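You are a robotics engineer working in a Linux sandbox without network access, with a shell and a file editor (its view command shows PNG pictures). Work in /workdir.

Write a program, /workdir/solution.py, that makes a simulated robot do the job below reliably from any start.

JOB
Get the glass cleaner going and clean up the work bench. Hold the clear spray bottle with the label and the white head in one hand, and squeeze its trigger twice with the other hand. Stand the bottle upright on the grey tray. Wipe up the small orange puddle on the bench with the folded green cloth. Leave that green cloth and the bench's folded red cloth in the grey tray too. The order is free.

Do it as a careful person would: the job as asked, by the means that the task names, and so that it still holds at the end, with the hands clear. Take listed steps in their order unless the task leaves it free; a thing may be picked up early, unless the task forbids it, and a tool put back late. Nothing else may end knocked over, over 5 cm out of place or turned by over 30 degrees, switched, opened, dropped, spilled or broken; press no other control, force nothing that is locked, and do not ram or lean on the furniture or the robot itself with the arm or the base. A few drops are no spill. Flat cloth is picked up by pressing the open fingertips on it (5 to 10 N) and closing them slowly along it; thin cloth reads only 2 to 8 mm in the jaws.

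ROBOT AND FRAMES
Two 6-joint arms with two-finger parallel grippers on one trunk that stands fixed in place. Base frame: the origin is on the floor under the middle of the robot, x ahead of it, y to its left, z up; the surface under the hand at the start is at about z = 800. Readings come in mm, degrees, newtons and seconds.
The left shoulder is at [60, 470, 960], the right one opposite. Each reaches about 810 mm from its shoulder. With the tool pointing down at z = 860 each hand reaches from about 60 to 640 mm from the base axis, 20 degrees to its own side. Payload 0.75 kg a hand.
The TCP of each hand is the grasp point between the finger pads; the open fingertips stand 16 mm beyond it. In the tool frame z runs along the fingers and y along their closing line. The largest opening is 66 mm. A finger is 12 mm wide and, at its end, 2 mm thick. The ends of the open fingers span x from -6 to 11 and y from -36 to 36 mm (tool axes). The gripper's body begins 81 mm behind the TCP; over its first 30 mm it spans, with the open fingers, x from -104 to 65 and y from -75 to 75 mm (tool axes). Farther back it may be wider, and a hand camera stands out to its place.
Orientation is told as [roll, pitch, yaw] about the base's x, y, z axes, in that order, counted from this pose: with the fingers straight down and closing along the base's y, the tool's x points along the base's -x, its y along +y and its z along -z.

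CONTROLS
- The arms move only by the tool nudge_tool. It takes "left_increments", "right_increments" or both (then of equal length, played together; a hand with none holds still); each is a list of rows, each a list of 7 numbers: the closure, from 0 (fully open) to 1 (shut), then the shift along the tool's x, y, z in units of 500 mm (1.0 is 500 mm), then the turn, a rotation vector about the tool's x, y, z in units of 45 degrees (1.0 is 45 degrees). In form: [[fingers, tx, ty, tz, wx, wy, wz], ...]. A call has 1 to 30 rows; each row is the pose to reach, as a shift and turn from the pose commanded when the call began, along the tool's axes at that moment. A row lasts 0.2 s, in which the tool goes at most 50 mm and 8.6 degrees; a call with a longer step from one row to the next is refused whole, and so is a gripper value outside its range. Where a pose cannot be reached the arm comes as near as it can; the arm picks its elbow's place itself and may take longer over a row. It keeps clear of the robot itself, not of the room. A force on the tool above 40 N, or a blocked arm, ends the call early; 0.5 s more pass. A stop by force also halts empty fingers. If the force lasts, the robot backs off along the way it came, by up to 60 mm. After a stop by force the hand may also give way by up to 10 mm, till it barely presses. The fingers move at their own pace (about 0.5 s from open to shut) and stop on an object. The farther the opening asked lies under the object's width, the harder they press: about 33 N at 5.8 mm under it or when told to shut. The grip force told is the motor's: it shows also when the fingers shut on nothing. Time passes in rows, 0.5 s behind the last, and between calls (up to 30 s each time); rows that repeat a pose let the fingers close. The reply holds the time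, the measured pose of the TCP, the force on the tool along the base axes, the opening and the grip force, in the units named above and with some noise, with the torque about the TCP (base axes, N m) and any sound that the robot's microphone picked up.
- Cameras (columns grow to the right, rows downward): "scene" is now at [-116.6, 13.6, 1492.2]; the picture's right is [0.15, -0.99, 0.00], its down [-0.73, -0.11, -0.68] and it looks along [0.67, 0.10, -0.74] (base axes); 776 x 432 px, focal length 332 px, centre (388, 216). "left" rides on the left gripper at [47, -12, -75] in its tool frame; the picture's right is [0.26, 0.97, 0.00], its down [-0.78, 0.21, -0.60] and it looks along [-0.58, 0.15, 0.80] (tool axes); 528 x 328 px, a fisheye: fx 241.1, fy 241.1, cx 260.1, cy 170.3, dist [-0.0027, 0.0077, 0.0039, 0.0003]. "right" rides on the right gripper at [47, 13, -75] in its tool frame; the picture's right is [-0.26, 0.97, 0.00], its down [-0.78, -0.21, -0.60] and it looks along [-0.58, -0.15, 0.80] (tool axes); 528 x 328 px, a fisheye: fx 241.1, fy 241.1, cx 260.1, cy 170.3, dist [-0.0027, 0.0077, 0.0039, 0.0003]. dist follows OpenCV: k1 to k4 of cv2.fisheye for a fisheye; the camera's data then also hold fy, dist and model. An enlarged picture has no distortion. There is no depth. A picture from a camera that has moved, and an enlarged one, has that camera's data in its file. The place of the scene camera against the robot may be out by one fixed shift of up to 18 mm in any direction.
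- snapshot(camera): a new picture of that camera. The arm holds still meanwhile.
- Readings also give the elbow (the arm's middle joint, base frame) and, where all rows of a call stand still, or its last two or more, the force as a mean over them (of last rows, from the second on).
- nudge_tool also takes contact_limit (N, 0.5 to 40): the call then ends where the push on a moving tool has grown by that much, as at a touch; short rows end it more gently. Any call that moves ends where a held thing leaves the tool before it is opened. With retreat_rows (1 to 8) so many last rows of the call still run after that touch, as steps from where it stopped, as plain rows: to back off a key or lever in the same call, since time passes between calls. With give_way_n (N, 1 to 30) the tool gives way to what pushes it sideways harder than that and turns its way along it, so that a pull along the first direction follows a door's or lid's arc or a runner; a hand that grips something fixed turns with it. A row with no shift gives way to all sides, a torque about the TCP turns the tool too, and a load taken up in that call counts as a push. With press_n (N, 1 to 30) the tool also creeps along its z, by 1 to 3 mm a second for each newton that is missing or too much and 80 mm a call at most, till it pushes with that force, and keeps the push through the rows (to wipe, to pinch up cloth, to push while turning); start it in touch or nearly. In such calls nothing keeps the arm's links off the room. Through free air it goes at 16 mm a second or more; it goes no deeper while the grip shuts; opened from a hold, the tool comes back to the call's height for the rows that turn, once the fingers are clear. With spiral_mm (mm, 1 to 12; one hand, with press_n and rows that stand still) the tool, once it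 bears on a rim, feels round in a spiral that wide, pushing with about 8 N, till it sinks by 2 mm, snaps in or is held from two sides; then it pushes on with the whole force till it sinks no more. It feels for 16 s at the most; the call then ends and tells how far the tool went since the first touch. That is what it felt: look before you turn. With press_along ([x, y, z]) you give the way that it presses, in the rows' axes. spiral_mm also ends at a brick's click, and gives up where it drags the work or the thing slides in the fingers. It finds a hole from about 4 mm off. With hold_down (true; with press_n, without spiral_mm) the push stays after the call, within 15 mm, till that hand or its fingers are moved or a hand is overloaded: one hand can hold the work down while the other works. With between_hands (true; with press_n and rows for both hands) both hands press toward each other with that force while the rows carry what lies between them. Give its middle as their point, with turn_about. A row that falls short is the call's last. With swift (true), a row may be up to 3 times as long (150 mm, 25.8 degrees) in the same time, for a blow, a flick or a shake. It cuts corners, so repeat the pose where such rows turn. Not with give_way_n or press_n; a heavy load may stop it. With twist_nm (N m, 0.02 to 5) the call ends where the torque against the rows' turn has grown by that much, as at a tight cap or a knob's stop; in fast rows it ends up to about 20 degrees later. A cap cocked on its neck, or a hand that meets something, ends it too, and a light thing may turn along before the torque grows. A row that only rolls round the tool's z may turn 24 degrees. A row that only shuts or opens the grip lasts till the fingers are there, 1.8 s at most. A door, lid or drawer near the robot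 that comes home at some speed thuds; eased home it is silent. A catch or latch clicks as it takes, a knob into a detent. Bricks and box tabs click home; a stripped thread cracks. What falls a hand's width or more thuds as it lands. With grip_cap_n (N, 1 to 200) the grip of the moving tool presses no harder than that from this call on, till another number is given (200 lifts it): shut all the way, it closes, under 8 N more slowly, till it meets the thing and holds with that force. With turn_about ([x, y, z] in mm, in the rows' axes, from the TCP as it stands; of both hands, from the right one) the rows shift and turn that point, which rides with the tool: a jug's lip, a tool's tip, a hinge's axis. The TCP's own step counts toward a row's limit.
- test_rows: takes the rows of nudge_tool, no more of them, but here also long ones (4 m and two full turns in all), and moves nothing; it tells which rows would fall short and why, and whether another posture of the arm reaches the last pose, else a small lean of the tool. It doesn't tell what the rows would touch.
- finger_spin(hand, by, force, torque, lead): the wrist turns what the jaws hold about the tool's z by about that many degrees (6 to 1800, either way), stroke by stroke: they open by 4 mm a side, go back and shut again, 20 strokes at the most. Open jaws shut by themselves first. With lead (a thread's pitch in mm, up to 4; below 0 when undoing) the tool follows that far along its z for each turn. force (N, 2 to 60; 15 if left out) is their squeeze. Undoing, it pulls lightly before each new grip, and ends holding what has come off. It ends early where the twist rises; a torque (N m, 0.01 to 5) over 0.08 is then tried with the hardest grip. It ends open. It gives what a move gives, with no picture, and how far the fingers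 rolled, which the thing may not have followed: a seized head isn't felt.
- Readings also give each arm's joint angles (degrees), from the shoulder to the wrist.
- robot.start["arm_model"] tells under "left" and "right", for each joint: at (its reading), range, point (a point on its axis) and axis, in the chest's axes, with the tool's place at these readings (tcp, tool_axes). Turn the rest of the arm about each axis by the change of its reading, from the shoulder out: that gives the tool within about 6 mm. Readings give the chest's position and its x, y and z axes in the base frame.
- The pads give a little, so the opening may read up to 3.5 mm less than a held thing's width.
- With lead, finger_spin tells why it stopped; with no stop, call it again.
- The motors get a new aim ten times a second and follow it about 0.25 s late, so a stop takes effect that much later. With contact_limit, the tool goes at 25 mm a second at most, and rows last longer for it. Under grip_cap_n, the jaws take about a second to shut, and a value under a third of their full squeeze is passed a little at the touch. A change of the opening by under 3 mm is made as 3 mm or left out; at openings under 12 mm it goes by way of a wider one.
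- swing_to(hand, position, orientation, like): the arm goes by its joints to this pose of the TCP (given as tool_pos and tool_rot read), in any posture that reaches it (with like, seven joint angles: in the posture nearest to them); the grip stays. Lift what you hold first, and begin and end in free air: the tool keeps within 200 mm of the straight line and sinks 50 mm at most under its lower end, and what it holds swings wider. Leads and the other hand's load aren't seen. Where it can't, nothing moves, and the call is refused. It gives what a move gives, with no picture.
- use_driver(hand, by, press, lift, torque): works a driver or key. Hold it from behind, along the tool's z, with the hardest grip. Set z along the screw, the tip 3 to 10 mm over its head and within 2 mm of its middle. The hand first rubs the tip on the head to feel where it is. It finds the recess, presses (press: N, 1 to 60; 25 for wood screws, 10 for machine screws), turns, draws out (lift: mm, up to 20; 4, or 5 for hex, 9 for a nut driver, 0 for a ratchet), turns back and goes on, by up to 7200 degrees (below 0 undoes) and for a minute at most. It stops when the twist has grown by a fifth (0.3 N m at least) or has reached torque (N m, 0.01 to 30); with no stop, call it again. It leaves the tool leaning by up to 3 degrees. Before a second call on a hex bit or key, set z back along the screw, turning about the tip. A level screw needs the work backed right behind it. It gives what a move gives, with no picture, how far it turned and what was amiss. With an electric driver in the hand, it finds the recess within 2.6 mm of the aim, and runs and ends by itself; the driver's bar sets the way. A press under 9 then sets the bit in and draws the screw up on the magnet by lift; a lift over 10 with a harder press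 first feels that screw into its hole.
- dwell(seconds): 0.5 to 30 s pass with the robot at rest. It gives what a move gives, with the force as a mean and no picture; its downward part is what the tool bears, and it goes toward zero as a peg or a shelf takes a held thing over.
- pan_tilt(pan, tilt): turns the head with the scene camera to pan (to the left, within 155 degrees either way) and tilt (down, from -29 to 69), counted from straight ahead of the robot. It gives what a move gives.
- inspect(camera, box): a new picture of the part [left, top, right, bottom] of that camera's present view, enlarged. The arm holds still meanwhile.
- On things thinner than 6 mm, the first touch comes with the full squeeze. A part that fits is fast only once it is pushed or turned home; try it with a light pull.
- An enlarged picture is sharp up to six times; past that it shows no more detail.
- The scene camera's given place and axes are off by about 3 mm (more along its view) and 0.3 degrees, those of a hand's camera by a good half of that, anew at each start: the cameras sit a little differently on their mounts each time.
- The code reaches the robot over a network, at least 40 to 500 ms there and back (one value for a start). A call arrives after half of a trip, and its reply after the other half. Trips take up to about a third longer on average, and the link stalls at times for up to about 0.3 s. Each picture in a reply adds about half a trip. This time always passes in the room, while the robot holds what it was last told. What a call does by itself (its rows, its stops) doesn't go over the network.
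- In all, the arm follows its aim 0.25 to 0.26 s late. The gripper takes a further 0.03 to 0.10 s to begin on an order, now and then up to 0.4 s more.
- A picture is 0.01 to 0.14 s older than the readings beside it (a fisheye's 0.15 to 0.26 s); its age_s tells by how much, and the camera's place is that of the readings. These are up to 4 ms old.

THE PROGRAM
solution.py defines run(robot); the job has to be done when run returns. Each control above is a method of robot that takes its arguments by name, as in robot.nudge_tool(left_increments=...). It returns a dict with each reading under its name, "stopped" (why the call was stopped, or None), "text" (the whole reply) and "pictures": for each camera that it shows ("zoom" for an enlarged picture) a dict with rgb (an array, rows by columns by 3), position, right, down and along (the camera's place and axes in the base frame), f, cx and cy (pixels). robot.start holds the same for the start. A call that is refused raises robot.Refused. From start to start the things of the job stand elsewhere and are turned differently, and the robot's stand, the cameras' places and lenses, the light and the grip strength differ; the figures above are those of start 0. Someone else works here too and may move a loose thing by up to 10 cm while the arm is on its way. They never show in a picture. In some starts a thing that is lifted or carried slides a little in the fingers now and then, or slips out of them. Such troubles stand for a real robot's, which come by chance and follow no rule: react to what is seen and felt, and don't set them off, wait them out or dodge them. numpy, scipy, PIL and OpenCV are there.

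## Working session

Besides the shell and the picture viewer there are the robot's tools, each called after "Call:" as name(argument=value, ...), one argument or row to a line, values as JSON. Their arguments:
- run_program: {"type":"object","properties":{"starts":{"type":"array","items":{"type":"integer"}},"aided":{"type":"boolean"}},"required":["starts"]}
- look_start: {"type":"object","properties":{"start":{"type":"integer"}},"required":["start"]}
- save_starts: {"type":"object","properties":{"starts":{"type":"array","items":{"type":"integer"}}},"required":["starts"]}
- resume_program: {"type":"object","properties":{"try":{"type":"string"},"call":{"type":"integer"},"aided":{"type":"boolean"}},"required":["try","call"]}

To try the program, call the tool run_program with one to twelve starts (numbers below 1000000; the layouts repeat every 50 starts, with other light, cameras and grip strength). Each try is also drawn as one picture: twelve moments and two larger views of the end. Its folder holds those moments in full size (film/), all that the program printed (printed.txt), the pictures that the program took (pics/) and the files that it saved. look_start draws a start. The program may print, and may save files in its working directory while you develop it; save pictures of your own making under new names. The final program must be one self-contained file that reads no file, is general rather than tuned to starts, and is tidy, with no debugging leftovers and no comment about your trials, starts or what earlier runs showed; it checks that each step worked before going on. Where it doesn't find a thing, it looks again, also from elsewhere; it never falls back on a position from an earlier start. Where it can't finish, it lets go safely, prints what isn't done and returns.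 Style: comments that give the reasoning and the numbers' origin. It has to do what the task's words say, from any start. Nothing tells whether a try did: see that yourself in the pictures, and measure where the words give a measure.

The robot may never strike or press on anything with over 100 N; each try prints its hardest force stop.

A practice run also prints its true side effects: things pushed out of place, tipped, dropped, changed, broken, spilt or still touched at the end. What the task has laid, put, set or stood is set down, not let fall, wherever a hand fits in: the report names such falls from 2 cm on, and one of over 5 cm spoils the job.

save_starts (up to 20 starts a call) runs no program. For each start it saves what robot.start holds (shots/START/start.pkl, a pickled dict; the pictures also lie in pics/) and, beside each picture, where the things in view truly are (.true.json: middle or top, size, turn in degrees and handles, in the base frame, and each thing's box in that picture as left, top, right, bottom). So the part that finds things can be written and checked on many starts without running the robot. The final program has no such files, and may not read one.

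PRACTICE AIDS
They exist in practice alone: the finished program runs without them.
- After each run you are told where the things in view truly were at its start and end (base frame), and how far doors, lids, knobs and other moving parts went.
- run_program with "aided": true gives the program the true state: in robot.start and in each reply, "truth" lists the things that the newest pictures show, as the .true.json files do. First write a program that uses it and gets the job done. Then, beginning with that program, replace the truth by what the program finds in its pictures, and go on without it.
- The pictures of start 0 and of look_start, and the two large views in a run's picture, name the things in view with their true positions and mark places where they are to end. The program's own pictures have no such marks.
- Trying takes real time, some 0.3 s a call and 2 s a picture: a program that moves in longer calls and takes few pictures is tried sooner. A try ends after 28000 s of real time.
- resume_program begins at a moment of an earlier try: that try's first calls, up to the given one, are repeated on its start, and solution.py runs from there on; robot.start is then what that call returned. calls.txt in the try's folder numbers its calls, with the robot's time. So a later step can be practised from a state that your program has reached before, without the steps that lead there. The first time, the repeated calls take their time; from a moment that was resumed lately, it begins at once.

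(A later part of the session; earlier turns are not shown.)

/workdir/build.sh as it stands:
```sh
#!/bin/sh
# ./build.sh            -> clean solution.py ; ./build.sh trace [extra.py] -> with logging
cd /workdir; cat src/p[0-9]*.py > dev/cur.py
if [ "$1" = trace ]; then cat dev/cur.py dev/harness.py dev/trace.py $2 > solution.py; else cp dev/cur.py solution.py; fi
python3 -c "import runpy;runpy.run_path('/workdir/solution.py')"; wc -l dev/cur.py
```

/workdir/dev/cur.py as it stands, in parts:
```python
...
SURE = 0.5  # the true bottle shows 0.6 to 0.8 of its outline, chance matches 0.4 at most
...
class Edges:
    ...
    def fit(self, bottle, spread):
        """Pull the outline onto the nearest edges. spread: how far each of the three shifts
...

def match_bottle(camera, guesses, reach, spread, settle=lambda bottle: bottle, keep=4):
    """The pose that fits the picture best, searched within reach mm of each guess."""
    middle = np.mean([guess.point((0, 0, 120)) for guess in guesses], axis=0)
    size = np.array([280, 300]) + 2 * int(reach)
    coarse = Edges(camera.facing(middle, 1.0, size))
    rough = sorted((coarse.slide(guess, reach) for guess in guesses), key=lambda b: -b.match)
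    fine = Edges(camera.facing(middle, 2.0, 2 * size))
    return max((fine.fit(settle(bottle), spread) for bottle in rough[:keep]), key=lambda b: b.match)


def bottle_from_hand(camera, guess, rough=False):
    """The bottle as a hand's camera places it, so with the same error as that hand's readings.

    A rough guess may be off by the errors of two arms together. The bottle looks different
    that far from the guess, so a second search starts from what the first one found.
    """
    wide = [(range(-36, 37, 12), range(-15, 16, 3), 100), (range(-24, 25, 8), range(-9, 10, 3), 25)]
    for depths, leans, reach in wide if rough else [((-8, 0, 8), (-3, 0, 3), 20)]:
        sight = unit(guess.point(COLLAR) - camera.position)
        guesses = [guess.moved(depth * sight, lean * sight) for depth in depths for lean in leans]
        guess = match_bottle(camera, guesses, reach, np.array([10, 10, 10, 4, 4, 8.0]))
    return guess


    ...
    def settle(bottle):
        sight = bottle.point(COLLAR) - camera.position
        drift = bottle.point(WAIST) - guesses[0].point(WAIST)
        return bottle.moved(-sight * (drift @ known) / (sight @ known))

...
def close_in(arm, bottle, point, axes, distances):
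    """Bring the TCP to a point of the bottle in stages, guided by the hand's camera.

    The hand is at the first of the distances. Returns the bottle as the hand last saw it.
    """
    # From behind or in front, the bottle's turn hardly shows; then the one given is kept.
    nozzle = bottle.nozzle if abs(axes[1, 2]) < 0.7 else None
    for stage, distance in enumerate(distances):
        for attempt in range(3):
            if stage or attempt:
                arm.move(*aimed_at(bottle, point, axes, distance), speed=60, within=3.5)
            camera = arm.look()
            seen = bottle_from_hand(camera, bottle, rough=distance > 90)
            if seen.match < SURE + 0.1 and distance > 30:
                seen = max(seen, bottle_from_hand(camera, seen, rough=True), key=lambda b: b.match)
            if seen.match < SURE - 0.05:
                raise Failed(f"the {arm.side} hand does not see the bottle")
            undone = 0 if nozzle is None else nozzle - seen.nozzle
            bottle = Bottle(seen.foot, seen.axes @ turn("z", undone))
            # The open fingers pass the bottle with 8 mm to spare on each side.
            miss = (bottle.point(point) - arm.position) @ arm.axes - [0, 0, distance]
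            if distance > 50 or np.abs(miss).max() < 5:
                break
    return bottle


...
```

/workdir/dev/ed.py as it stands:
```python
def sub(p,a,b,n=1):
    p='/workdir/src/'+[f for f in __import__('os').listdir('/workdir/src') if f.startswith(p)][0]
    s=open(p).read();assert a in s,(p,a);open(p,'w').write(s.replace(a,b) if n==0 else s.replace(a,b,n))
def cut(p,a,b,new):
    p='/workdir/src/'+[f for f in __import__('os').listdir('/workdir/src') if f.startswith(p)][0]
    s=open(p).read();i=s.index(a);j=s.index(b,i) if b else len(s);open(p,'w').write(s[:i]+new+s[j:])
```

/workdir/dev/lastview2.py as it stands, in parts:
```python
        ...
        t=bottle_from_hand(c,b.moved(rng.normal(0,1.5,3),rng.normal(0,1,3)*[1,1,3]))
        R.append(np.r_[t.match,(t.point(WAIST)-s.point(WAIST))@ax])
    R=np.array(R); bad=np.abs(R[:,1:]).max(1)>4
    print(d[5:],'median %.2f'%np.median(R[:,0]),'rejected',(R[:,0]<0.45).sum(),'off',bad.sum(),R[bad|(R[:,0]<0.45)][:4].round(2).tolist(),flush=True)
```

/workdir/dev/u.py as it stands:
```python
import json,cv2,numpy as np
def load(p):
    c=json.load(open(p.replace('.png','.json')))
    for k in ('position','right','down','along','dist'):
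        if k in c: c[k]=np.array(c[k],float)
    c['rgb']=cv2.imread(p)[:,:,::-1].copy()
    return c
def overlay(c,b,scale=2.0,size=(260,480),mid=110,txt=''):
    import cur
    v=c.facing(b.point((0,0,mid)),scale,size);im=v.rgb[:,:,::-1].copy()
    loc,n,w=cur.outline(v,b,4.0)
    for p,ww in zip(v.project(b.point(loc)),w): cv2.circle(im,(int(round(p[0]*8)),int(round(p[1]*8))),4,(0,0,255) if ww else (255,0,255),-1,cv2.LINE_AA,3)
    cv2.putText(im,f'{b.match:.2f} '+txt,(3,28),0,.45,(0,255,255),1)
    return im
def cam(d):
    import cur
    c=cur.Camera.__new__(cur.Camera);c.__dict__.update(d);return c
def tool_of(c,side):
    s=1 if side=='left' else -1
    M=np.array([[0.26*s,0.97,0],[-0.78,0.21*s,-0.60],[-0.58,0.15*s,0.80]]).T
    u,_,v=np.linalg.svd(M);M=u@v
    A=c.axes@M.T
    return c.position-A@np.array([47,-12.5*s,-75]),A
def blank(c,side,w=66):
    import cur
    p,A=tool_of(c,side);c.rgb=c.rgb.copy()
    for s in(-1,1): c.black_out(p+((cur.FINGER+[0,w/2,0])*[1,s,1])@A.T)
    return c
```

```bash
cd /workdir && grep -n "keep" src/*.py | grep -v "#\|keep_off\|keeps" ; python3 - <<'EOF'
import sys; sys.path.insert(0,'dev')
from ed import *
sub('p4','''def match_bottle(camera, guesses, reach, spread, settle=lambda bottle: bottle, keep=4):
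    """The pose that fits the picture best, searched within reach mm of each guess."""
''','''def match_bottle(camera, guesses, reach, spread, settle=lambda bottle: bottle, keep=4, also=()):
    """The pose that fits the picture best, within reach mm of a guess or right at one of also."""
''')
sub('p4','''    return max((fine.fit(settle(bottle), spread) for bottle in rough[:keep]), key=lambda b: b.match)
''','''    return max((fine.fit(settle(bottle), spread) for bottle in (*rough[:keep], *also)),
               key=lambda b: b.match)
''')
sub('p4','''        guess = match_bottle(camera, guesses, reach, np.array([10, 10, 10, 4, 4, 8.0]))
''','''        # Close up the head is out of view and the search may stray, so the guess competes too.
        guess = match_bottle(camera, guesses, reach, (10, 10, 10, 4, 4, 8), also=[guess])
''')
EOF
cat src/p[0-9]*.py > dev/cur.py; timeout 560 python3 dev/lastview2.py 40 runs/019_* runs/015_start42 runs/014_start28
```

```text
src/p1_geom.py:29:    return vector / np.maximum(np.linalg.norm(vector, axis=-1, keepdims=True), 1e-9)
src/p4_bottle.py:123:        self.slope = np.float32(self.raw / np.sqrt((self.raw**2).sum(2, keepdims=True) + 0.02**2))
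src/p4_bottle.py:191:def match_bottle(camera, guesses, reach, spread, settle=lambda bottle: bottle, keep=4):
src/p4_bottle.py:198:    return max((fine.fit(settle(bottle), spread) for bottle in rough[:keep]), key=lambda b: b.match)
src/p4_bottle.py:215:def bottle_from_afar(camera, guesses, reach, known=UP, lean=1.5, keep=4):
src/p4_bottle.py:224:    return match_bottle(camera, guesses, reach, spread, settle, keep)
src/p5_bench.py:146:        slope /= np.sqrt((slope**2).sum(2, keepdims=True) + 0.1**2)
src/p5_bench.py:189:                                                for nozzle in range(0, 360, 15)], 30, keep=2)
019_start301 median 0.66 rejected 1 off 11 [[0.51, -1.59, 0.97, 5.51], [0.49, -12.39, 1.47, -4.7], [0.44, -14.87, 1.24, -3.38], [0.52, 0.6, 0.68, 4.34]]
019_start306 median 0.69 rejected 0 off 14 [[0.62, -4.69, -0.13, 0.26], [0.61, -4.27, -0.06, -0.23], [0.5, -1.14, -2.04, 5.24], [0.59, -5.56, 0.06, 1.34]]
019_start308 median 0.66 rejected 0 off 4 [[0.6, -4.37, -0.05, -0.3], [0.62, -4.61, -0.03, -0.01], [0.62, -5.61, 0.1, 1.28], [0.61, -4.83, 0.01, 0.28]]
019_start311 median 0.66 rejected 1 off 7 [[0.57, -4.8, -0.12, 0.2], [0.58, -4.75, -0.16, 0.19], [0.58, -4.74, -0.13, 0.15], [0.59, -4.2, -0.22, -0.46]]
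019_start315 median 0.66 rejected 2 off 8 [[0.61, -4.69, -0.06, 0.17], [0.45, 2.83, -0.01, 2.49], [0.62, -4.18, -0.15, -0.52], [0.62, -4.13, -0.16, -0.53]]
019_start317 median 0.68 rejected 1 off 8 [[0.64, -4.33, -0.11, -0.26], [0.64, -4.24, -0.11, -0.32], [0.57, -4.33, -0.24, -0.24], [0.62, -5.76, 0.1, 1.75]]
019_start318 median 0.64 rejected 3 off 5 [[0.34, -4.43, 6.98, 13.4], [0.58, -4.86, -0.25, 0.34], [0.41, -7.29, -3.46, 1.51], [0.47, 0.52, -2.16, 5.24]]
019_start323 median 0.61 rejected 0 off 4 [[0.57, -4.36, -0.05, -0.48], [0.58, -4.53, -0.07, -0.26], [0.51, -5.15, 0.01, -0.88], [0.56, -4.25, -0.1, -0.49]]
019_start334 median 0.67 rejected 0 off 6 [[0.61, -6.07, 0.09, 1.84], [0.63, -4.4, -0.05, -0.43], [0.63, -6.02, -0.09, 2.22], [0.61, -5.91, 0.13, 1.53]]
019_start339 median 0.73 rejected 0 off 1 [[0.61, -4.36, 0.03, -0.37]]
019_start347 median 0.68 rejected 0 off 2 [[0.57, -4.5, 0.01, -0.09], [0.58, -4.43, 0.01, -0.2]]
019_start389 median 0.70 rejected 0 off 4 [[0.55, -4.25, -0.19, -0.51], [0.58, -6.36, -4.91, 8.99], [0.6, -4.52, -0.07, -0.01], [0.6, -4.59, -0.06, 0.08]]
015_start42 median 0.69 rejected 0 off 8 [[0.62, -5.09, 0.06, 0.6], [0.6, -4.94, 0.12, 0.41], [0.63, -4.64, 0.09, 0.0], [0.58, -5.42, 0.08, 1.0]]
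014_start28 median 0.65 rejected 2 off 7 [[0.64, -4.75, -0.03, 0.24], [0.45, -1.71, -3.25, 7.47], [0.58, -5.46, 0.66, 7.7], [0.63, -4.48, -0.05, -0.16]]
```

```bash
cd /workdir && python3 - <<'EOF'
import sys; sys.path.insert(0,'dev')
from ed import *
sub('p8','''            if seen.match < SURE + 0.1 and distance > 30:
                seen = max(seen, bottle_from_hand(camera, seen, rough=True), key=lambda b: b.match)
''','''            if seen.match < SURE + 0.1:
                again = bottle_from_hand(camera, seen, rough=distance > 30)
                seen = max(seen, again, key=lambda b: b.match)
''')
s=open('dev/lastview2.py').read()
s=s.replace("        R.append(","        if t.match<0.6: t=max(t,bottle_from_hand(c,t),key=lambda b:b.match)\n        R.append(").replace("np.abs(R[:,1:]).max(1)>4","(np.abs(R[:,1:])/[7,3,5]).max(1)>1")
open('dev/lastview2.py','w').write(s)
EOF
cat src/p[0-9]*.py > dev/cur.py; timeout 570 python3 dev/lastview2.py 40 runs/019_* runs/015_start42 runs/014_start28
```

```text
019_start301 median 0.67 rejected 0 off 4 [[0.58, -11.0, 1.04, -5.64], [0.54, -16.88, 0.32, -3.75], [0.6, -16.86, 0.32, -4.26], [0.6, -15.2, 0.06, -5.1]]
019_start306 median 0.70 rejected 0 off 1 [[0.48, 14.79, -0.24, 6.84]]
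019_start308 median 0.66 rejected 0 off 0 []
019_start311 median 0.66 rejected 0 off 1 [[0.47, -11.27, -1.02, -0.59]]
019_start315 median 0.66 rejected 0 off 0 []
019_start317 median 0.68 rejected 0 off 1 [[0.49, -9.45, -0.33, -1.09]]
019_start318 median 0.64 rejected 0 off 2 [[0.57, -8.11, -0.5, -1.84], [0.47, 0.52, -2.16, 5.24]]
019_start323 median 0.62 rejected 0 off 0 []
019_start334 median 0.67 rejected 0 off 0 []
019_start339 median 0.73 rejected 0 off 0 []
019_start347 median 0.68 rejected 0 off 0 []
019_start389 median 0.70 rejected 0 off 1 [[0.58, -6.36, -4.91, 8.99]]
015_start42 median 0.69 rejected 0 off 0 []
014_start28 median 0.66 rejected 0 off 2 [[0.57, -8.7, 0.46, -2.35], [0.58, -5.46, 0.66, 7.7]]
```

```bash
cd /workdir && ./build.sh && cmp solution.py dev/cur.py && awk 'length>100' solution.py | wc -l; grep -n "truth\|open(\|pickle" solution.py; diff -r tmp/src_019 src; cp -r src tmp/src_020; ls runs | sed 's/.*start//' | sort -n | uniq | tail -5 | tr '\n' ' '
```

```text
1749 dev/cur.py
0
diff -r tmp/src_019/p4_bottle.py src/p4_bottle.py
191,192c191,192
< def match_bottle(camera, guesses, reach, spread, settle=lambda bottle: bottle, keep=4):
<     """The pose that fits the picture best, searched within reach mm of each guess."""
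---
> def match_bottle(camera, guesses, reach, spread, settle=lambda bottle: bottle, keep=4, also=()):
>     """The pose that fits the picture best, within reach mm of a guess or right at one of also."""
198c198,199
<     return max((fine.fit(settle(bottle), spread) for bottle in rough[:keep]), key=lambda b: b.match)
---
>     return max((fine.fit(settle(bottle), spread) for bottle in (*rough[:keep], *also)),
>                key=lambda b: b.match)
211c212,213
<         guess = match_bottle(camera, guesses, reach, np.array([10, 10, 10, 4, 4, 8.0]))
---
>         # Close up the head is out of view and the search may stray, so the guess competes too.
>         guess = match_bottle(camera, guesses, reach, (10, 10, 10, 4, 4, 8), also=[guess])
diff -r tmp/src_019/p8_hold.py src/p8_hold.py
36,37c36,38
<             if seen.match < SURE + 0.1 and distance > 30:
<                 seen = max(seen, bottle_from_hand(camera, seen, rough=True), key=lambda b: b.match)
---
>             if seen.match < SURE + 0.1:
>                 again = bottle_from_hand(camera, seen, rough=distance > 30)
>                 seen = max(seen, again, key=lambda b: b.match)
323 334 339 347 389 
```

Call:
run_program(
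  starts=[1000,1056,1102,1153,1204,1255,1307,1359,1412,1465,1519,1589],
)

```text
start 1000: the program ran to its end; ended at 280 s after 165 calls; force stops 0; side effects: none; picture: runs/020_start1000/film.png
truly, at the start (base frame, mm): labelled spray bottle middle [480.0, 0.0, 882.0], turned -90.0 degrees; labelled spray trigger middle [480.0, 25.0, 974.0], turned to -0.0 degrees (shut 0.0, open 22.0); tray middle [367.0, 265.0, 808.0], turned -100.0 degrees; cleaning cloth middle [504.0, -153.0, 809.0], its own corners [[445.0, -54.0, 802.0], [444.0, -70.0, 807.0], [429.0, -69.0, 810.0], [454.0, -58.0, 816.0]], 29% lying open; cleaning cloth middle [569.0, 119.0, 806.0], its own corners [[516.0, 191.0, 802.0], [512.0, 180.0, 802.0], [512.0, 182.0, 806.0], [521.0, 189.0, 807.0]], 27% lying open; labelled spray head middle [480.0, 6.0, 906.0], turned -90.0 degrees
truly, at the end (base frame, mm): labelled spray bottle middle [285.0, 186.0, 886.0], turned -89.0 degrees; labelled spray trigger middle [285.0, 211.0, 978.0], turned to -0.0 degrees (shut 0.0, open 22.0); tray middle [367.0, 265.0, 808.0], turned -100.0 degrees; cleaning cloth middle [386.0, 273.0, 822.0], its own corners [[340.0, 309.0, 818.0], [332.0, 332.0, 823.0], [323.0, 356.0, 836.0], [348.0, 363.0, 825.0]], 25% lying open; cleaning cloth middle [319.0, 297.0, 813.0], its own corners [[274.0, 365.0, 826.0], [271.0, 355.0, 828.0], [273.0, 362.0, 831.0], [285.0, 373.0, 823.0]], 24% lying open; labelled spray head middle [285.0, 192.0, 910.0], turned -89.0 degrees
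truly, parts that move: labelled spray trigger turns from 0 (shut) to 22 (open) degrees: -0 at the start, -0 to 22 on the way, -0 at the end; hand wash bottle pump slides from 0 (shut) to 13 (open) mm: -0 at the start, -0 to -0 on the way, -0 at the end; right cupboard door turns from 0 (shut) to 95 (open) degrees: 0 at the start, 0 to 0 on the way, 0 at the end; left cupboard door turns from 0 (shut) to 95 (open) degrees: 0 at the start, 0 to 0 on the way, 0 at the end; top right drawer slides from 0 (shut) to 400 (open) mm: 0 at the start, 0 to 0 on the way, 0 at the end; top left drawer slides from 0 (shut) to 400 (open) mm: 0 at the start, 0 to 0 on the way, 0 at the end
All steps are done.

start 1056: the program ran to its end; ended at 296 s after 166 calls; force stops 0; side effects: none; picture: runs/020_start1056/film.png
truly, at the start (base frame, mm): labelled spray bottle middle [480.0, 100.0, 882.0], turned -90.0 degrees; labelled spray trigger middle [480.0, 125.0, 974.0], turned to -0.0 degrees (shut 0.0, open 22.0); tray middle [308.0, 243.0, 808.0], turned 90.0 degrees; cleaning cloth middle [504.0, -53.0, 809.0], its own corners [[445.0, 46.0, 802.0], [444.0, 30.0, 807.0], [429.0, 31.0, 810.0], [454.0, 42.0, 816.0]], 29% lying open; cleaning cloth middle [569.0, 219.0, 806.0], its own corners [[516.0, 291.0, 802.0], [512.0, 280.0, 802.0], [512.0, 282.0, 806.0], [521.0, 289.0, 807.0]], 27% lying open; labelled spray head middle [480.0, 106.0, 906.0], turned -90.0 degrees
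truly, at the end (base frame, mm): labelled spray bottle middle [250.0, 160.0, 886.0], turned -88.0 degrees; labelled spray trigger middle [249.0, 185.0, 978.0], turned to -0.0 degrees (shut 0.0, open 22.0); tray middle [308.0, 243.0, 808.0], turned 90.0 degrees; cleaning cloth middle [333.0, 258.0, 820.0], its own corners [[287.0, 284.0, 816.0], [276.0, 338.0, 816.0], [263.0, 341.0, 819.0], [291.0, 351.0, 819.0]], 26% lying open; cleaning cloth middle [258.0, 270.0, 818.0], its own corners [[200.0, 305.0, 821.0], [204.0, 280.0, 823.0], [210.0, 331.0, 815.0], [208.0, 341.0, 824.0]], 24% lying open; labelled spray head middle [250.0, 166.0, 910.0], turned -88.0 degrees
truly, parts that move: labelled spray trigger turns from 0 (shut) to 22 (open) degrees: -0 at the start, -0 to 22 on the way, -0 at the end; hand wash bottle pump slides from 0 (shut) to 13 (open) mm: -0 at the start, -0 to -0 on the way, -0 at the end; right cupboard door turns from 0 (shut) to 95 (open) degrees: 0 at the start, 0 to 0 on the way, 0 at the end; left cupboard door turns from 0 (shut) to 95 (open) degrees: 0 at the start, 0 to 0 on the way, 0 at the end; top right drawer slides from 0 (shut) to 400 (open) mm: 0 at the start, 0 to 0 on the way, 0 at the end; top left drawer slides from 0 (shut) to 400 (open) mm: 0 at the start, 0 to 0 on the way, 0 at the end
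All steps are done.

start 1102: the program ran to its end; ended at 296 s after 177 calls; force stops 0; side effects: none; picture: runs/020_start1102/film.png
truly, at the start (base frame, mm): labelled spray bottle middle [480.0, 100.0, 882.0], turned -90.0 degrees; labelled spray trigger middle [480.0, 125.0, 974.0], turned to -0.0 degrees (shut 0.0, open 22.0); tray middle [358.0, 259.0, 808.0], turned 178.0 degrees; cleaning cloth middle [504.0, -53.0, 809.0], its own corners [[445.0, 46.0, 802.0], [444.0, 30.0, 807.0], [429.0, 31.0, 810.0], [454.0, 42.0, 816.0]], 29% lying open; cleaning cloth middle [569.0, 219.0, 806.0], its own corners [[516.0, 291.0, 802.0], [512.0, 280.0, 802.0], [512.0, 282.0, 806.0], [521.0, 289.0, 807.0]], 27% lying open; labelled spray head middle [480.0, 106.0, 906.0], turned -90.0 degrees
truly, at the end (base frame, mm): labelled spray bottle middle [279.0, 210.0, 886.0], turned -89.0 degrees; labelled spray trigger middle [278.0, 235.0, 978.0], turned to -0.0 degrees (shut 0.0, open 22.0); tray middle [358.0, 259.0, 808.0], turned 178.0 degrees; cleaning cloth middle [398.0, 256.0, 820.0], its own corners [[349.0, 272.0, 820.0], [331.0, 307.0, 818.0], [317.0, 319.0, 829.0], [342.0, 335.0, 827.0]], 25% lying open; cleaning cloth middle [318.0, 300.0, 814.0], its own corners [[280.0, 300.0, 807.0], [272.0, 355.0, 806.0], [273.0, 356.0, 809.0], [284.0, 356.0, 808.0]], 24% lying open; labelled spray head middle [279.0, 216.0, 910.0], turned -89.0 degrees
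truly, parts that move: labelled spray trigger turns from 0 (shut) to 22 (open) degrees: -0 at the start, -0 to 22 on the way, -0 at the end; hand wash bottle pump slides from 0 (shut) to 13 (open) mm: -0 at the start, -0 to -0 on the way, -0 at the end; right cupboard door turns from 0 (shut) to 95 (open) degrees: 0 at the start, 0 to 0 on the way, 0 at the end; left cupboard door turns from 0 (shut) to 95 (open) degrees: 0 at the start, 0 to 0 on the way, 0 at the end; top right drawer slides from 0 (shut) to 400 (open) mm: 0 at the start, 0 to 0 on the way, 0 at the end; top left drawer slides from 0 (shut) to 400 (open) mm: 0 at the start, 0 to 0 on the way, 0 at the end
All steps are done.

start 1153: the program ran to its end; ended at 256 s after 179 calls; force stops 0; side effects: none; picture: runs/020_start1153/film.png
truly, at the start (base frame, mm): labelled spray bottle middle [480.0, 100.0, 882.0], turned -90.0 degrees; labelled spray trigger middle [480.0, 125.0, 974.0], turned to -0.0 degrees (shut 0.0, open 22.0); tray middle [334.0, 257.0, 808.0], turned 2.0 degrees; cleaning cloth middle [504.0, -53.0, 809.0], its own corners [[445.0, 46.0, 802.0], [444.0, 30.0, 807.0], [429.0, 31.0, 810.0], [454.0, 42.0, 816.0]], 29% lying open; cleaning cloth middle [569.0, 219.0, 806.0], its own corners [[516.0, 291.0, 802.0], [512.0, 280.0, 802.0], [512.0, 282.0, 806.0], [521.0, 289.0, 807.0]], 27% lying open; labelled spray head middle [480.0, 106.0, 906.0], turned -90.0 degrees; top left drawer middle [440.0, 485.0, 667.0], slid to 0.0 (shut 0.0, open 400.0); squeegee middle [640.0, 590.0, 812.0], turned -2.0 degrees
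truly, at the end (base frame, mm): labelled spray bottle middle [243.0, 197.0, 886.0], turned -87.0 degrees; labelled spray trigger middle [242.0, 222.0, 978.0], turned to -0.0 degrees (shut 0.0, open 22.0); tray middle [334.0, 257.0, 808.0], turned 2.0 degrees; cleaning cloth middle [384.0, 252.0, 824.0], its own corners [[366.0, 294.0, 815.0], [324.0, 320.0, 815.0], [319.0, 320.0, 815.0], [327.0, 338.0, 842.0]], 23% lying open; cleaning cloth middle [315.0, 284.0, 810.0], its own corners [[255.0, 347.0, 807.0], [253.0, 340.0, 808.0], [252.0, 341.0, 812.0], [260.0, 348.0, 814.0]], 26% lying open; labelled spray head middle [243.0, 203.0, 910.0], turned -87.0 degrees
truly, parts that move: labelled spray trigger turns from 0 (shut) to 22 (open) degrees: -0 at the start, -0 to 22 on the way, -0 at the end; top left drawer slides from 0 (shut) to 400 (open) mm: 0 at the start, 0 to 0 on the way, 0 at the end; hand wash bottle pump slides from 0 (shut) to 13 (open) mm: -0 at the start, -0 to -0 on the way, -0 at the end; right cupboard door turns from 0 (shut) to 95 (open) degrees: 0 at the start, 0 to 0 on the way, 0 at the end; left cupboard door turns from 0 (shut) to 95 (open) degrees: 0 at the start, 0 to 0 on the way, 0 at the end; top right drawer slides from 0 (shut) to 400 (open) mm: 0 at the start, 0 to 0 on the way, 0 at the end
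All steps are done.

start 1204: the program ran to its end; ended at 786 s after 601 calls; force stops 0; side effects: bench spray tipped; picture: runs/020_start1204/film.png
truly, at the start (base frame, mm): labelled spray bottle middle [480.0, -50.0, 882.0], turned -90.0 degrees; labelled spray trigger middle [480.0, -25.0, 974.0], turned to -0.0 degrees (shut 0.0, open 22.0); tray middle [338.0, 163.0, 808.0], turned 94.0 degrees; cleaning cloth middle [504.0, -203.0, 809.0], its own corners [[445.0, -104.0, 802.0], [444.0, -120.0, 807.0], [429.0, -119.0, 810.0], [454.0, -108.0, 816.0]], 29% lying open; cleaning cloth middle [569.0, 69.0, 806.0], its own corners [[516.0, 141.0, 802.0], [512.0, 130.0, 802.0], [512.0, 132.0, 806.0], [521.0, 139.0, 807.0]], 27% lying open; labelled spray head middle [480.0, -44.0, 906.0], turned -90.0 degrees
truly, at the end (base frame, mm): labelled spray bottle middle [415.0, 20.0, 835.0], turned -127.0 degrees; labelled spray trigger middle [360.0, 98.0, 837.0], turned to -0.0 degrees (shut 0.0, open 22.0); tray middle [338.0, 163.0, 808.0], turned 94.0 degrees; cleaning cloth middle [361.0, 188.0, 817.0], its own corners [[287.0, 271.0, 809.0], [293.0, 263.0, 811.0], [283.0, 267.0, 816.0], [307.0, 277.0, 819.0]], 24% lying open; cleaning cloth middle [569.0, 69.0, 806.0], its own corners [[516.0, 141.0, 802.0], [512.0, 130.0, 802.0], [512.0, 132.0, 806.0], [521.0, 139.0, 807.0]], 27% lying open
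truly, parts that move: labelled spray trigger turns from 0 (shut) to 22 (open) degrees: -0 at the start, -0 to -0 on the way, -0 at the end; hand wash bottle pump slides from 0 (shut) to 13 (open) mm: -0 at the start, -0 to -0 on the way, -0 at the end; top left drawer slides from 0 (shut) to 400 (open) mm: 0 at the start, 0 to 0 on the way, 0 at the end
wiping up the puddle: there is no room or reach to get to the puddle
wiping up the puddle: there is no room or reach to get to the puddle
wiping up the puddle: there is no room or reach to get to the puddle
wiping up the puddle: there is no room or reach to get to the puddle
wiping up the puddle: there is no room or reach to get to the puddle
wiping up the puddle: there is no room or reach to get to the puddle
laying the red cloth in the tray: the cloth was not found
laying the red cloth in the tray: the cloth was not found
laying the red cloth in the tray: the cloth was not found
laying the red cloth in the tray: the cloth was not found
laying the red cloth in the tray: the cloth was not found
laying the red cloth in the tray: the cloth was not found
squeezing the trigger twice: the bottle was not found
squeezing the trigger twice: the bottle was not found
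squeezing the trigger twice: the bottle was not found
squeezing the trigger twice: the bottle was not found
squeezing the trigger twice: the bottle was not found
squeezing the trigger twice: the bottle was not found
standing the bottle in the tray: the bottle was not found
standing the bottle in the tray: the bottle was not found
standing the bottle in the tray: the bottle was not found
standing the bottle in the tray: the bottle was not found
standing the bottle in the tray: the bottle was not found
standing the bottle in the tray: the bottle was not found
Not done: wiping up the puddle, laying the red cloth in the tray, squeezing the trigger twice, standing the bottle in the tray

start 1255: the program ran to its end; ended at 265 s after 164 calls; force stops 0; side effects: none; picture: runs/020_start1255/film.png
truly, at the start (base frame, mm): labelled spray bottle middle [480.0, -50.0, 882.0], turned -90.0 degrees; labelled spray trigger middle [480.0, -25.0, 974.0], turned to -0.0 degrees (shut 0.0, open 22.0); tray middle [375.0, 148.0, 808.0], turned -91.0 degrees; cleaning cloth middle [504.0, -203.0, 809.0], its own corners [[445.0, -104.0, 802.0], [444.0, -120.0, 807.0], [429.0, -119.0, 810.0], [454.0, -108.0, 816.0]], 29% lying open; cleaning cloth middle [569.0, 69.0, 806.0], its own corners [[516.0, 141.0, 802.0], [512.0, 130.0, 802.0], [512.0, 132.0, 806.0], [521.0, 139.0, 807.0]], 27% lying open; labelled spray head middle [480.0, -44.0, 906.0], turned -90.0 degrees
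truly, at the end (base frame, mm): labelled spray bottle middle [314.0, 73.0, 886.0], turned -93.0 degrees; labelled spray trigger middle [315.0, 98.0, 978.0], turned to -0.0 degrees (shut 0.0, open 22.0); tray middle [375.0, 148.0, 808.0], turned -91.0 degrees; cleaning cloth middle [402.0, 163.0, 825.0], its own corners [[380.0, 204.0, 815.0], [366.0, 233.0, 815.0], [354.0, 237.0, 810.0], [361.0, 260.0, 837.0]], 24% lying open; cleaning cloth middle [336.0, 173.0, 811.0], its own corners [[286.0, 246.0, 806.0], [280.0, 234.0, 813.0], [280.0, 237.0, 815.0], [290.0, 245.0, 813.0]], 26% lying open
truly, parts that move: labelled spray trigger turns from 0 (shut) to 22 (open) degrees: -0 at the start, -0 to 22 on the way, -0 at the end; hand wash bottle pump slides from 0 (shut) to 13 (open) mm: -0 at the start, -0 to -0 on the way, -0 at the end; right cupboard door turns from 0 (shut) to 95 (open) degrees: 0 at the start, 0 to 0 on the way, 0 at the end; left cupboard door turns from 0 (shut) to 95 (open) degrees: 0 at the start, 0 to 0 on the way, 0 at the end; top right drawer slides from 0 (shut) to 400 (open) mm: 0 at the start, 0 to 0 on the way, 0 at the end; top left drawer slides from 0 (shut) to 400 (open) mm: 0 at the start, 0 to 0 on the way, 0 at the end
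All steps are done.

start 1307: the program ran to its end; ended at 273 s after 166 calls; force stops 0; side effects: none; picture: runs/020_start1307/film.png
truly, at the start (base frame, mm): labelled spray bottle middle [480.0, 50.0, 882.0], turned -90.0 degrees; labelled spray trigger middle [480.0, 75.0, 974.0], turned to -0.0 degrees (shut 0.0, open 22.0); tray middle [373.0, 246.0, 808.0], turned -92.0 degrees; cleaning cloth middle [504.0, -103.0, 809.0], its own corners [[445.0, -4.0, 802.0], [444.0, -20.0, 807.0], [429.0, -19.0, 810.0], [454.0, -8.0, 816.0]], 29% lying open; cleaning cloth middle [569.0, 169.0, 806.0], its own corners [[516.0, 241.0, 802.0], [512.0, 230.0, 802.0], [512.0, 232.0, 806.0], [521.0, 239.0, 807.0]], 27% lying open; labelled spray head middle [480.0, 56.0, 906.0], turned -90.0 degrees
truly, at the end (base frame, mm): labelled spray bottle middle [309.0, 167.0, 886.0], turned -91.0 degrees; labelled spray trigger middle [309.0, 192.0, 978.0], turned to -0.0 degrees (shut 0.0, open 22.0); tray middle [373.0, 246.0, 808.0], turned -92.0 degrees; cleaning cloth middle [392.0, 270.0, 823.0], its own corners [[358.0, 273.0, 815.0], [338.0, 307.0, 815.0], [326.0, 323.0, 815.0], [341.0, 350.0, 818.0]], 24% lying open; cleaning cloth middle [330.0, 287.0, 811.0], its own corners [[276.0, 357.0, 820.0], [268.0, 335.0, 822.0], [268.0, 340.0, 824.0], [275.0, 349.0, 821.0]], 27% lying open; labelled spray head middle [309.0, 173.0, 910.0], turned -91.0 degrees
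truly, parts that move: labelled spray trigger turns from 0 (shut) to 22 (open) degrees: -0 at the start, -0 to 22 on the way, -0 at the end; hand wash bottle pump slides from 0 (shut) to 13 (open) mm: -0 at the start, -0 to -0 on the way, -0 at the end; right cupboard door turns from 0 (shut) to 95 (open) degrees: 0 at the start, 0 to 0 on the way, 0 at the end; left cupboard door turns from 0 (shut) to 95 (open) degrees: 0 at the start, 0 to 0 on the way, 0 at the end; top right drawer slides from 0 (shut) to 400 (open) mm: 0 at the start, 0 to 0 on the way, 0 at the end; top left drawer slides from 0 (shut) to 400 (open) mm: 0 at the start, 0 to 0 on the way, 0 at the end
All steps are done.

start 1359: the program ran to its end; ended at 313 s after 167 calls; force stops 0; side effects: none; picture: runs/020_start1359/film.png
truly, at the start (base frame, mm): labelled spray bottle middle [480.0, 100.0, 882.0], turned -90.0 degrees; labelled spray trigger middle [480.0, 125.0, 974.0], turned to -0.0 degrees (shut 0.0, open 22.0); tray middle [314.0, 283.0, 808.0], turned 95.0 degrees; cleaning cloth middle [504.0, -53.0, 809.0], its own corners [[445.0, 46.0, 802.0], [444.0, 30.0, 807.0], [429.0, 31.0, 810.0], [454.0, 42.0, 816.0]], 29% lying open; cleaning cloth middle [569.0, 219.0, 806.0], its own corners [[516.0, 291.0, 802.0], [512.0, 280.0, 802.0], [512.0, 282.0, 806.0], [521.0, 289.0, 807.0]], 27% lying open; labelled spray head middle [480.0, 106.0, 906.0], turned -90.0 degrees
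truly, at the end (base frame, mm): labelled spray bottle middle [261.0, 194.0, 886.0], turned -83.0 degrees; labelled spray trigger middle [257.0, 219.0, 978.0], turned to -0.0 degrees (shut 0.0, open 22.0); tray middle [314.0, 283.0, 808.0], turned 95.0 degrees; cleaning cloth middle [336.0, 291.0, 820.0], its own corners [[297.0, 320.0, 814.0], [278.0, 346.0, 818.0], [272.0, 353.0, 819.0], [280.0, 379.0, 831.0]], 26% lying open; cleaning cloth middle [265.0, 310.0, 813.0], its own corners [[214.0, 344.0, 808.0], [210.0, 371.0, 812.0], [211.0, 374.0, 815.0], [222.0, 382.0, 813.0]], 25% lying open; labelled spray head middle [260.0, 200.0, 910.0], turned -83.0 degrees
truly, parts that move: labelled spray trigger turns from 0 (shut) to 22 (open) degrees: -0 at the start, -0 to 22 on the way, -0 at the end; hand wash bottle pump slides from 0 (shut) to 13 (open) mm: -0 at the start, -0 to -0 on the way, -0 at the end; right cupboard door turns from 0 (shut) to 95 (open) degrees: 0 at the start, 0 to 0 on the way, 0 at the end; left cupboard door turns from 0 (shut) to 95 (open) degrees: 0 at the start, 0 to 0 on the way, 0 at the end; top right drawer slides from 0 (shut) to 400 (open) mm: 0 at the start, 0 to 0 on the way, 0 at the end; top left drawer slides from 0 (shut) to 400 (open) mm: 0 at the start, 0 to 0 on the way, 0 at the end
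All steps are done.

start 1412: the program ran to its end; ended at 250 s after 165 calls; force stops 0; side effects: none; picture: runs/020_start1412/film.png
truly, at the start (base frame, mm): labelled spray bottle middle [480.0, -50.0, 882.0], turned -90.0 degrees; labelled spray trigger middle [480.0, -25.0, 974.0], turned to -0.0 degrees (shut 0.0, open 22.0); tray middle [376.0, 151.0, 808.0], turned 96.0 degrees; cleaning cloth middle [504.0, -203.0, 809.0], its own corners [[445.0, -104.0, 802.0], [444.0, -120.0, 807.0], [429.0, -119.0, 810.0], [454.0, -108.0, 816.0]], 29% lying open; cleaning cloth middle [569.0, 69.0, 806.0], its own corners [[516.0, 141.0, 802.0], [512.0, 130.0, 802.0], [512.0, 132.0, 806.0], [521.0, 139.0, 807.0]], 27% lying open; labelled spray head middle [480.0, -44.0, 906.0], turned -90.0 degrees
truly, at the end (base frame, mm): labelled spray bottle middle [336.0, 68.0, 886.0], turned -94.0 degrees; labelled spray trigger middle [337.0, 92.0, 978.0], turned to -0.0 degrees (shut 0.0, open 22.0); tray middle [376.0, 151.0, 808.0], turned 96.0 degrees; cleaning cloth middle [404.0, 166.0, 827.0], its own corners [[380.0, 201.0, 815.0], [358.0, 239.0, 814.0], [354.0, 240.0, 810.0], [344.0, 256.0, 839.0]], 23% lying open; cleaning cloth middle [344.0, 167.0, 810.0], its own corners [[280.0, 223.0, 807.0], [274.0, 211.0, 809.0], [272.0, 214.0, 812.0], [284.0, 226.0, 812.0]], 27% lying open
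truly, parts that move: labelled spray trigger turns from 0 (shut) to 22 (open) degrees: -0 at the start, -0 to 22 on the way, -0 at the end; hand wash bottle pump slides from 0 (shut) to 13 (open) mm: -0 at the start, -0 to -0 on the way, -0 at the end; right cupboard door turns from 0 (shut) to 95 (open) degrees: 0 at the start, 0 to 0 on the way, 0 at the end; left cupboard door turns from 0 (shut) to 95 (open) degrees: 0 at the start, 0 to 0 on the way, 0 at the end; top right drawer slides from 0 (shut) to 400 (open) mm: 0 at the start, 0 to 0 on the way, 0 at the end; top left drawer slides from 0 (shut) to 400 (open) mm: 0 at the start, 0 to 0 on the way, 0 at the end
All steps are done.

start 1465: the program ran to its end; ended at 268 s after 191 calls; force stops 0; side effects: none; picture: runs/020_start1465/film.png
truly, at the start (base frame, mm): labelled spray bottle middle [480.0, 50.0, 882.0], turned -90.0 degrees; labelled spray trigger middle [480.0, 75.0, 974.0], turned to -0.0 degrees (shut 0.0, open 22.0); tray middle [372.0, 264.0, 808.0], turned 86.0 degrees; cleaning cloth middle [504.0, -103.0, 809.0], its own corners [[445.0, -4.0, 802.0], [444.0, -20.0, 807.0], [429.0, -19.0, 810.0], [454.0, -8.0, 816.0]], 29% lying open; cleaning cloth middle [569.0, 169.0, 806.0], its own corners [[516.0, 241.0, 802.0], [512.0, 230.0, 802.0], [512.0, 232.0, 806.0], [521.0, 239.0, 807.0]], 27% lying open; labelled spray head middle [480.0, 56.0, 906.0], turned -90.0 degrees; worn scouring pad middle [640.0, -685.0, 805.0]; top right drawer middle [440.0, -535.0, 667.0], slid to 0.0 (shut 0.0, open 400.0); cleaning cloth middle [642.0, -463.0, 802.0], its own corners [[482.0, -318.0, 801.0], [497.0, -600.0, 801.0], [783.0, -596.0, 804.0], [770.0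, -314.0, 801.0]], 100% lying open
truly, at the end (base frame, mm): labelled spray bottle middle [312.0, 189.0, 886.0], turned -89.0 degrees; labelled spray trigger middle [312.0, 214.0, 978.0], turned to -0.0 degrees (shut 0.0, open 22.0); tray middle [372.0, 264.0, 808.0], turned 86.0 degrees; cleaning cloth middle [399.0, 271.0, 823.0], its own corners [[346.0, 286.0, 823.0], [336.0, 318.0, 815.0], [320.0, 342.0, 823.0], [346.0, 354.0, 821.0]], 25% lying open; cleaning cloth middle [330.0, 289.0, 812.0], its own corners [[285.0, 361.0, 808.0], [281.0, 353.0, 813.0], [284.0, 361.0, 815.0], [298.0, 369.0, 812.0]], 26% lying open; labelled spray head middle [312.0, 195.0, 910.0], turned -89.0 degrees
truly, parts that move: labelled spray trigger turns from 0 (shut) to 22 (open) degrees: -0 at the start, -0 to 22 on the way, -0 at the end; top right drawer slides from 0 (shut) to 400 (open) mm: 0 at the start, 0 to 0 on the way, 0 at the end; hand wash bottle pump slides from 0 (shut) to 13 (open) mm: -0 at the start, -0 to -0 on the way, -0 at the end; right cupboard door turns from 0 (shut) to 95 (open) degrees: 0 at the start, 0 to 0 on the way, 0 at the end; left cupboard door turns from 0 (shut) to 95 (open) degrees: 0 at the start, 0 to 0 on the way, 0 at the end; top left drawer slides from 0 (shut) to 400 (open) mm: 0 at the start, 0 to 0 on the way, 0 at the end
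laying the green cloth in the tray: stopped in row 1 (left hand): the held thing left the tool; the commanded pose is now the measured one
All steps are done.

start 1519: the program ran to its end; ended at 335 s after 200 calls; force stops 0; side effects: none; picture: runs/020_start1519/film.png
truly, at the start (base frame, mm): labelled spray bottle middle [480.0, 50.0, 882.0], turned -90.0 degrees; tray middle [368.0, 312.0, 808.0], turned 91.0 degrees; cleaning cloth middle [504.0, -103.0, 809.0], its own corners [[445.0, -4.0, 802.0], [444.0, -20.0, 807.0], [429.0, -19.0, 810.0], [454.0, -8.0, 816.0]], 29% lying open; cleaning cloth middle [569.0, 169.0, 806.0], its own corners [[516.0, 241.0, 802.0], [512.0, 230.0, 802.0], [512.0, 232.0, 806.0], [521.0, 239.0, 807.0]], 27% lying open; labelled spray head middle [480.0, 56.0, 906.0], turned -90.0 degrees; worn scouring pad middle [640.0, -685.0, 805.0]; cleaning cloth middle [642.0, -463.0, 802.0], its own corners [[482.0, -318.0, 801.0], [497.0, -600.0, 801.0], [783.0, -596.0, 804.0], [770.0, -314.0, 801.0]], 100% lying open; top right drawer middle [440.0, -535.0, 667.0], slid to 0.0 (shut 0.0, open 400.0)
truly, at the end (base frame, mm): labelled spray bottle middle [309.0, 225.0, 886.0], turned -88.0 degrees; labelled spray trigger middle [308.0, 251.0, 978.0], turned to -0.0 degrees (shut 0.0, open 22.0); tray middle [368.0, 312.0, 808.0], turned 91.0 degrees; cleaning cloth middle [393.0, 327.0, 815.0], its own corners [[332.0, 359.0, 806.0], [325.0, 399.0, 806.0], [312.0, 402.0, 815.0], [340.0, 418.0, 816.0]], 27% lying open; cleaning cloth middle [317.0, 336.0, 827.0], its own corners [[300.0, 340.0, 805.0], [300.0, 365.0, 805.0], [289.0, 384.0, 805.0], [275.0, 390.0, 806.0]], 21% lying open; labelled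 spray head middle [309.0, 231.0, 910.0], turned -88.0 degrees
truly, parts that move: top right drawer slides from 0 (shut) to 400 (open) mm: 0 at the start, 0 to 0 on the way, 0 at the end; labelled spray trigger turns from 0 (shut) to 22 (open) degrees: -0 at the start, -0 to 22 on the way, -0 at the end; hand wash bottle pump slides from 0 (shut) to 13 (open) mm: -0 at the start, -0 to -0 on the way, -0 at the end; right cupboard door turns from 0 (shut) to 95 (open) degrees: 0 at the start, 0 to 0 on the way, 0 at the end; left cupboard door turns from 0 (shut) to 95 (open) degrees: 0 at the start, 0 to 0 on the way, 0 at the end; top left drawer slides from 0 (shut) to 400 (open) mm: 0 at the start, 0 to 0 on the way, 0 at the end
All steps are done.

start 1589: the program ran to its end; ended at 319 s after 176 calls; force stops 0; side effects: none; picture: runs/020_start1589/film.png
truly, at the start (base frame, mm): labelled spray bottle middle [480.0, -50.0, 882.0], turned -90.0 degrees; labelled spray trigger middle [480.0, -25.0, 974.0], turned to -0.0 degrees (shut 0.0, open 22.0); tray middle [322.0, 49.0, 808.0], turned 85.0 degrees; cleaning cloth middle [504.0, -203.0, 809.0], its own corners [[445.0, -104.0, 802.0], [444.0, -120.0, 807.0], [429.0, -119.0, 810.0], [454.0, -108.0, 816.0]], 29% lying open; cleaning cloth middle [569.0, 69.0, 806.0], its own corners [[516.0, 141.0, 802.0], [512.0, 130.0, 802.0], [512.0, 132.0, 806.0], [521.0, 139.0, 807.0]], 27% lying open; labelled spray head middle [480.0, -44.0, 906.0], turned -90.0 degrees
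truly, at the end (base frame, mm): labelled spray bottle middle [262.0, -20.0, 886.0], turned -89.0 degrees; labelled spray trigger middle [262.0, 5.0, 978.0], turned to -0.0 degrees (shut 0.0, open 22.0); tray middle [322.0, 49.0, 808.0], turned 85.0 degrees; cleaning cloth middle [363.0, 75.0, 821.0], its own corners [[363.0, 164.0, 807.0], [366.0, 155.0, 811.0], [363.0, 163.0, 811.0], [330.0, 172.0, 849.0]], 23% lying open; cleaning cloth middle [277.0, 122.0, 820.0], its own corners [[237.0, 168.0, 814.0], [236.0, 158.0, 814.0], [233.0, 162.0, 817.0], [213.0, 167.0, 832.0]], 22% lying open
truly, parts that move: labelled spray trigger turns from 0 (shut) to 22 (open) degrees: -0 at the start, -0 to 22 on the way, -0 at the end; hand wash bottle pump slides from 0 (shut) to 13 (open) mm: -0 at the start, -0 to -0 on the way, -0 at the end; right cupboard door turns from 0 (shut) to 95 (open) degrees: 0 at the start, 0 to 0 on the way, 0 at the end; left cupboard door turns from 0 (shut) to 95 (open) degrees: 0 at the start, 0 to 0 on the way, 0 at the end; top right drawer slides from 0 (shut) to 400 (open) mm: 0 at the start, 0 to 0 on the way, 0 at the end; top left drawer slides from 0 (shut) to 400 (open) mm: 0 at the start, 0 to 0 on the way, 0 at the end
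All steps are done.
```

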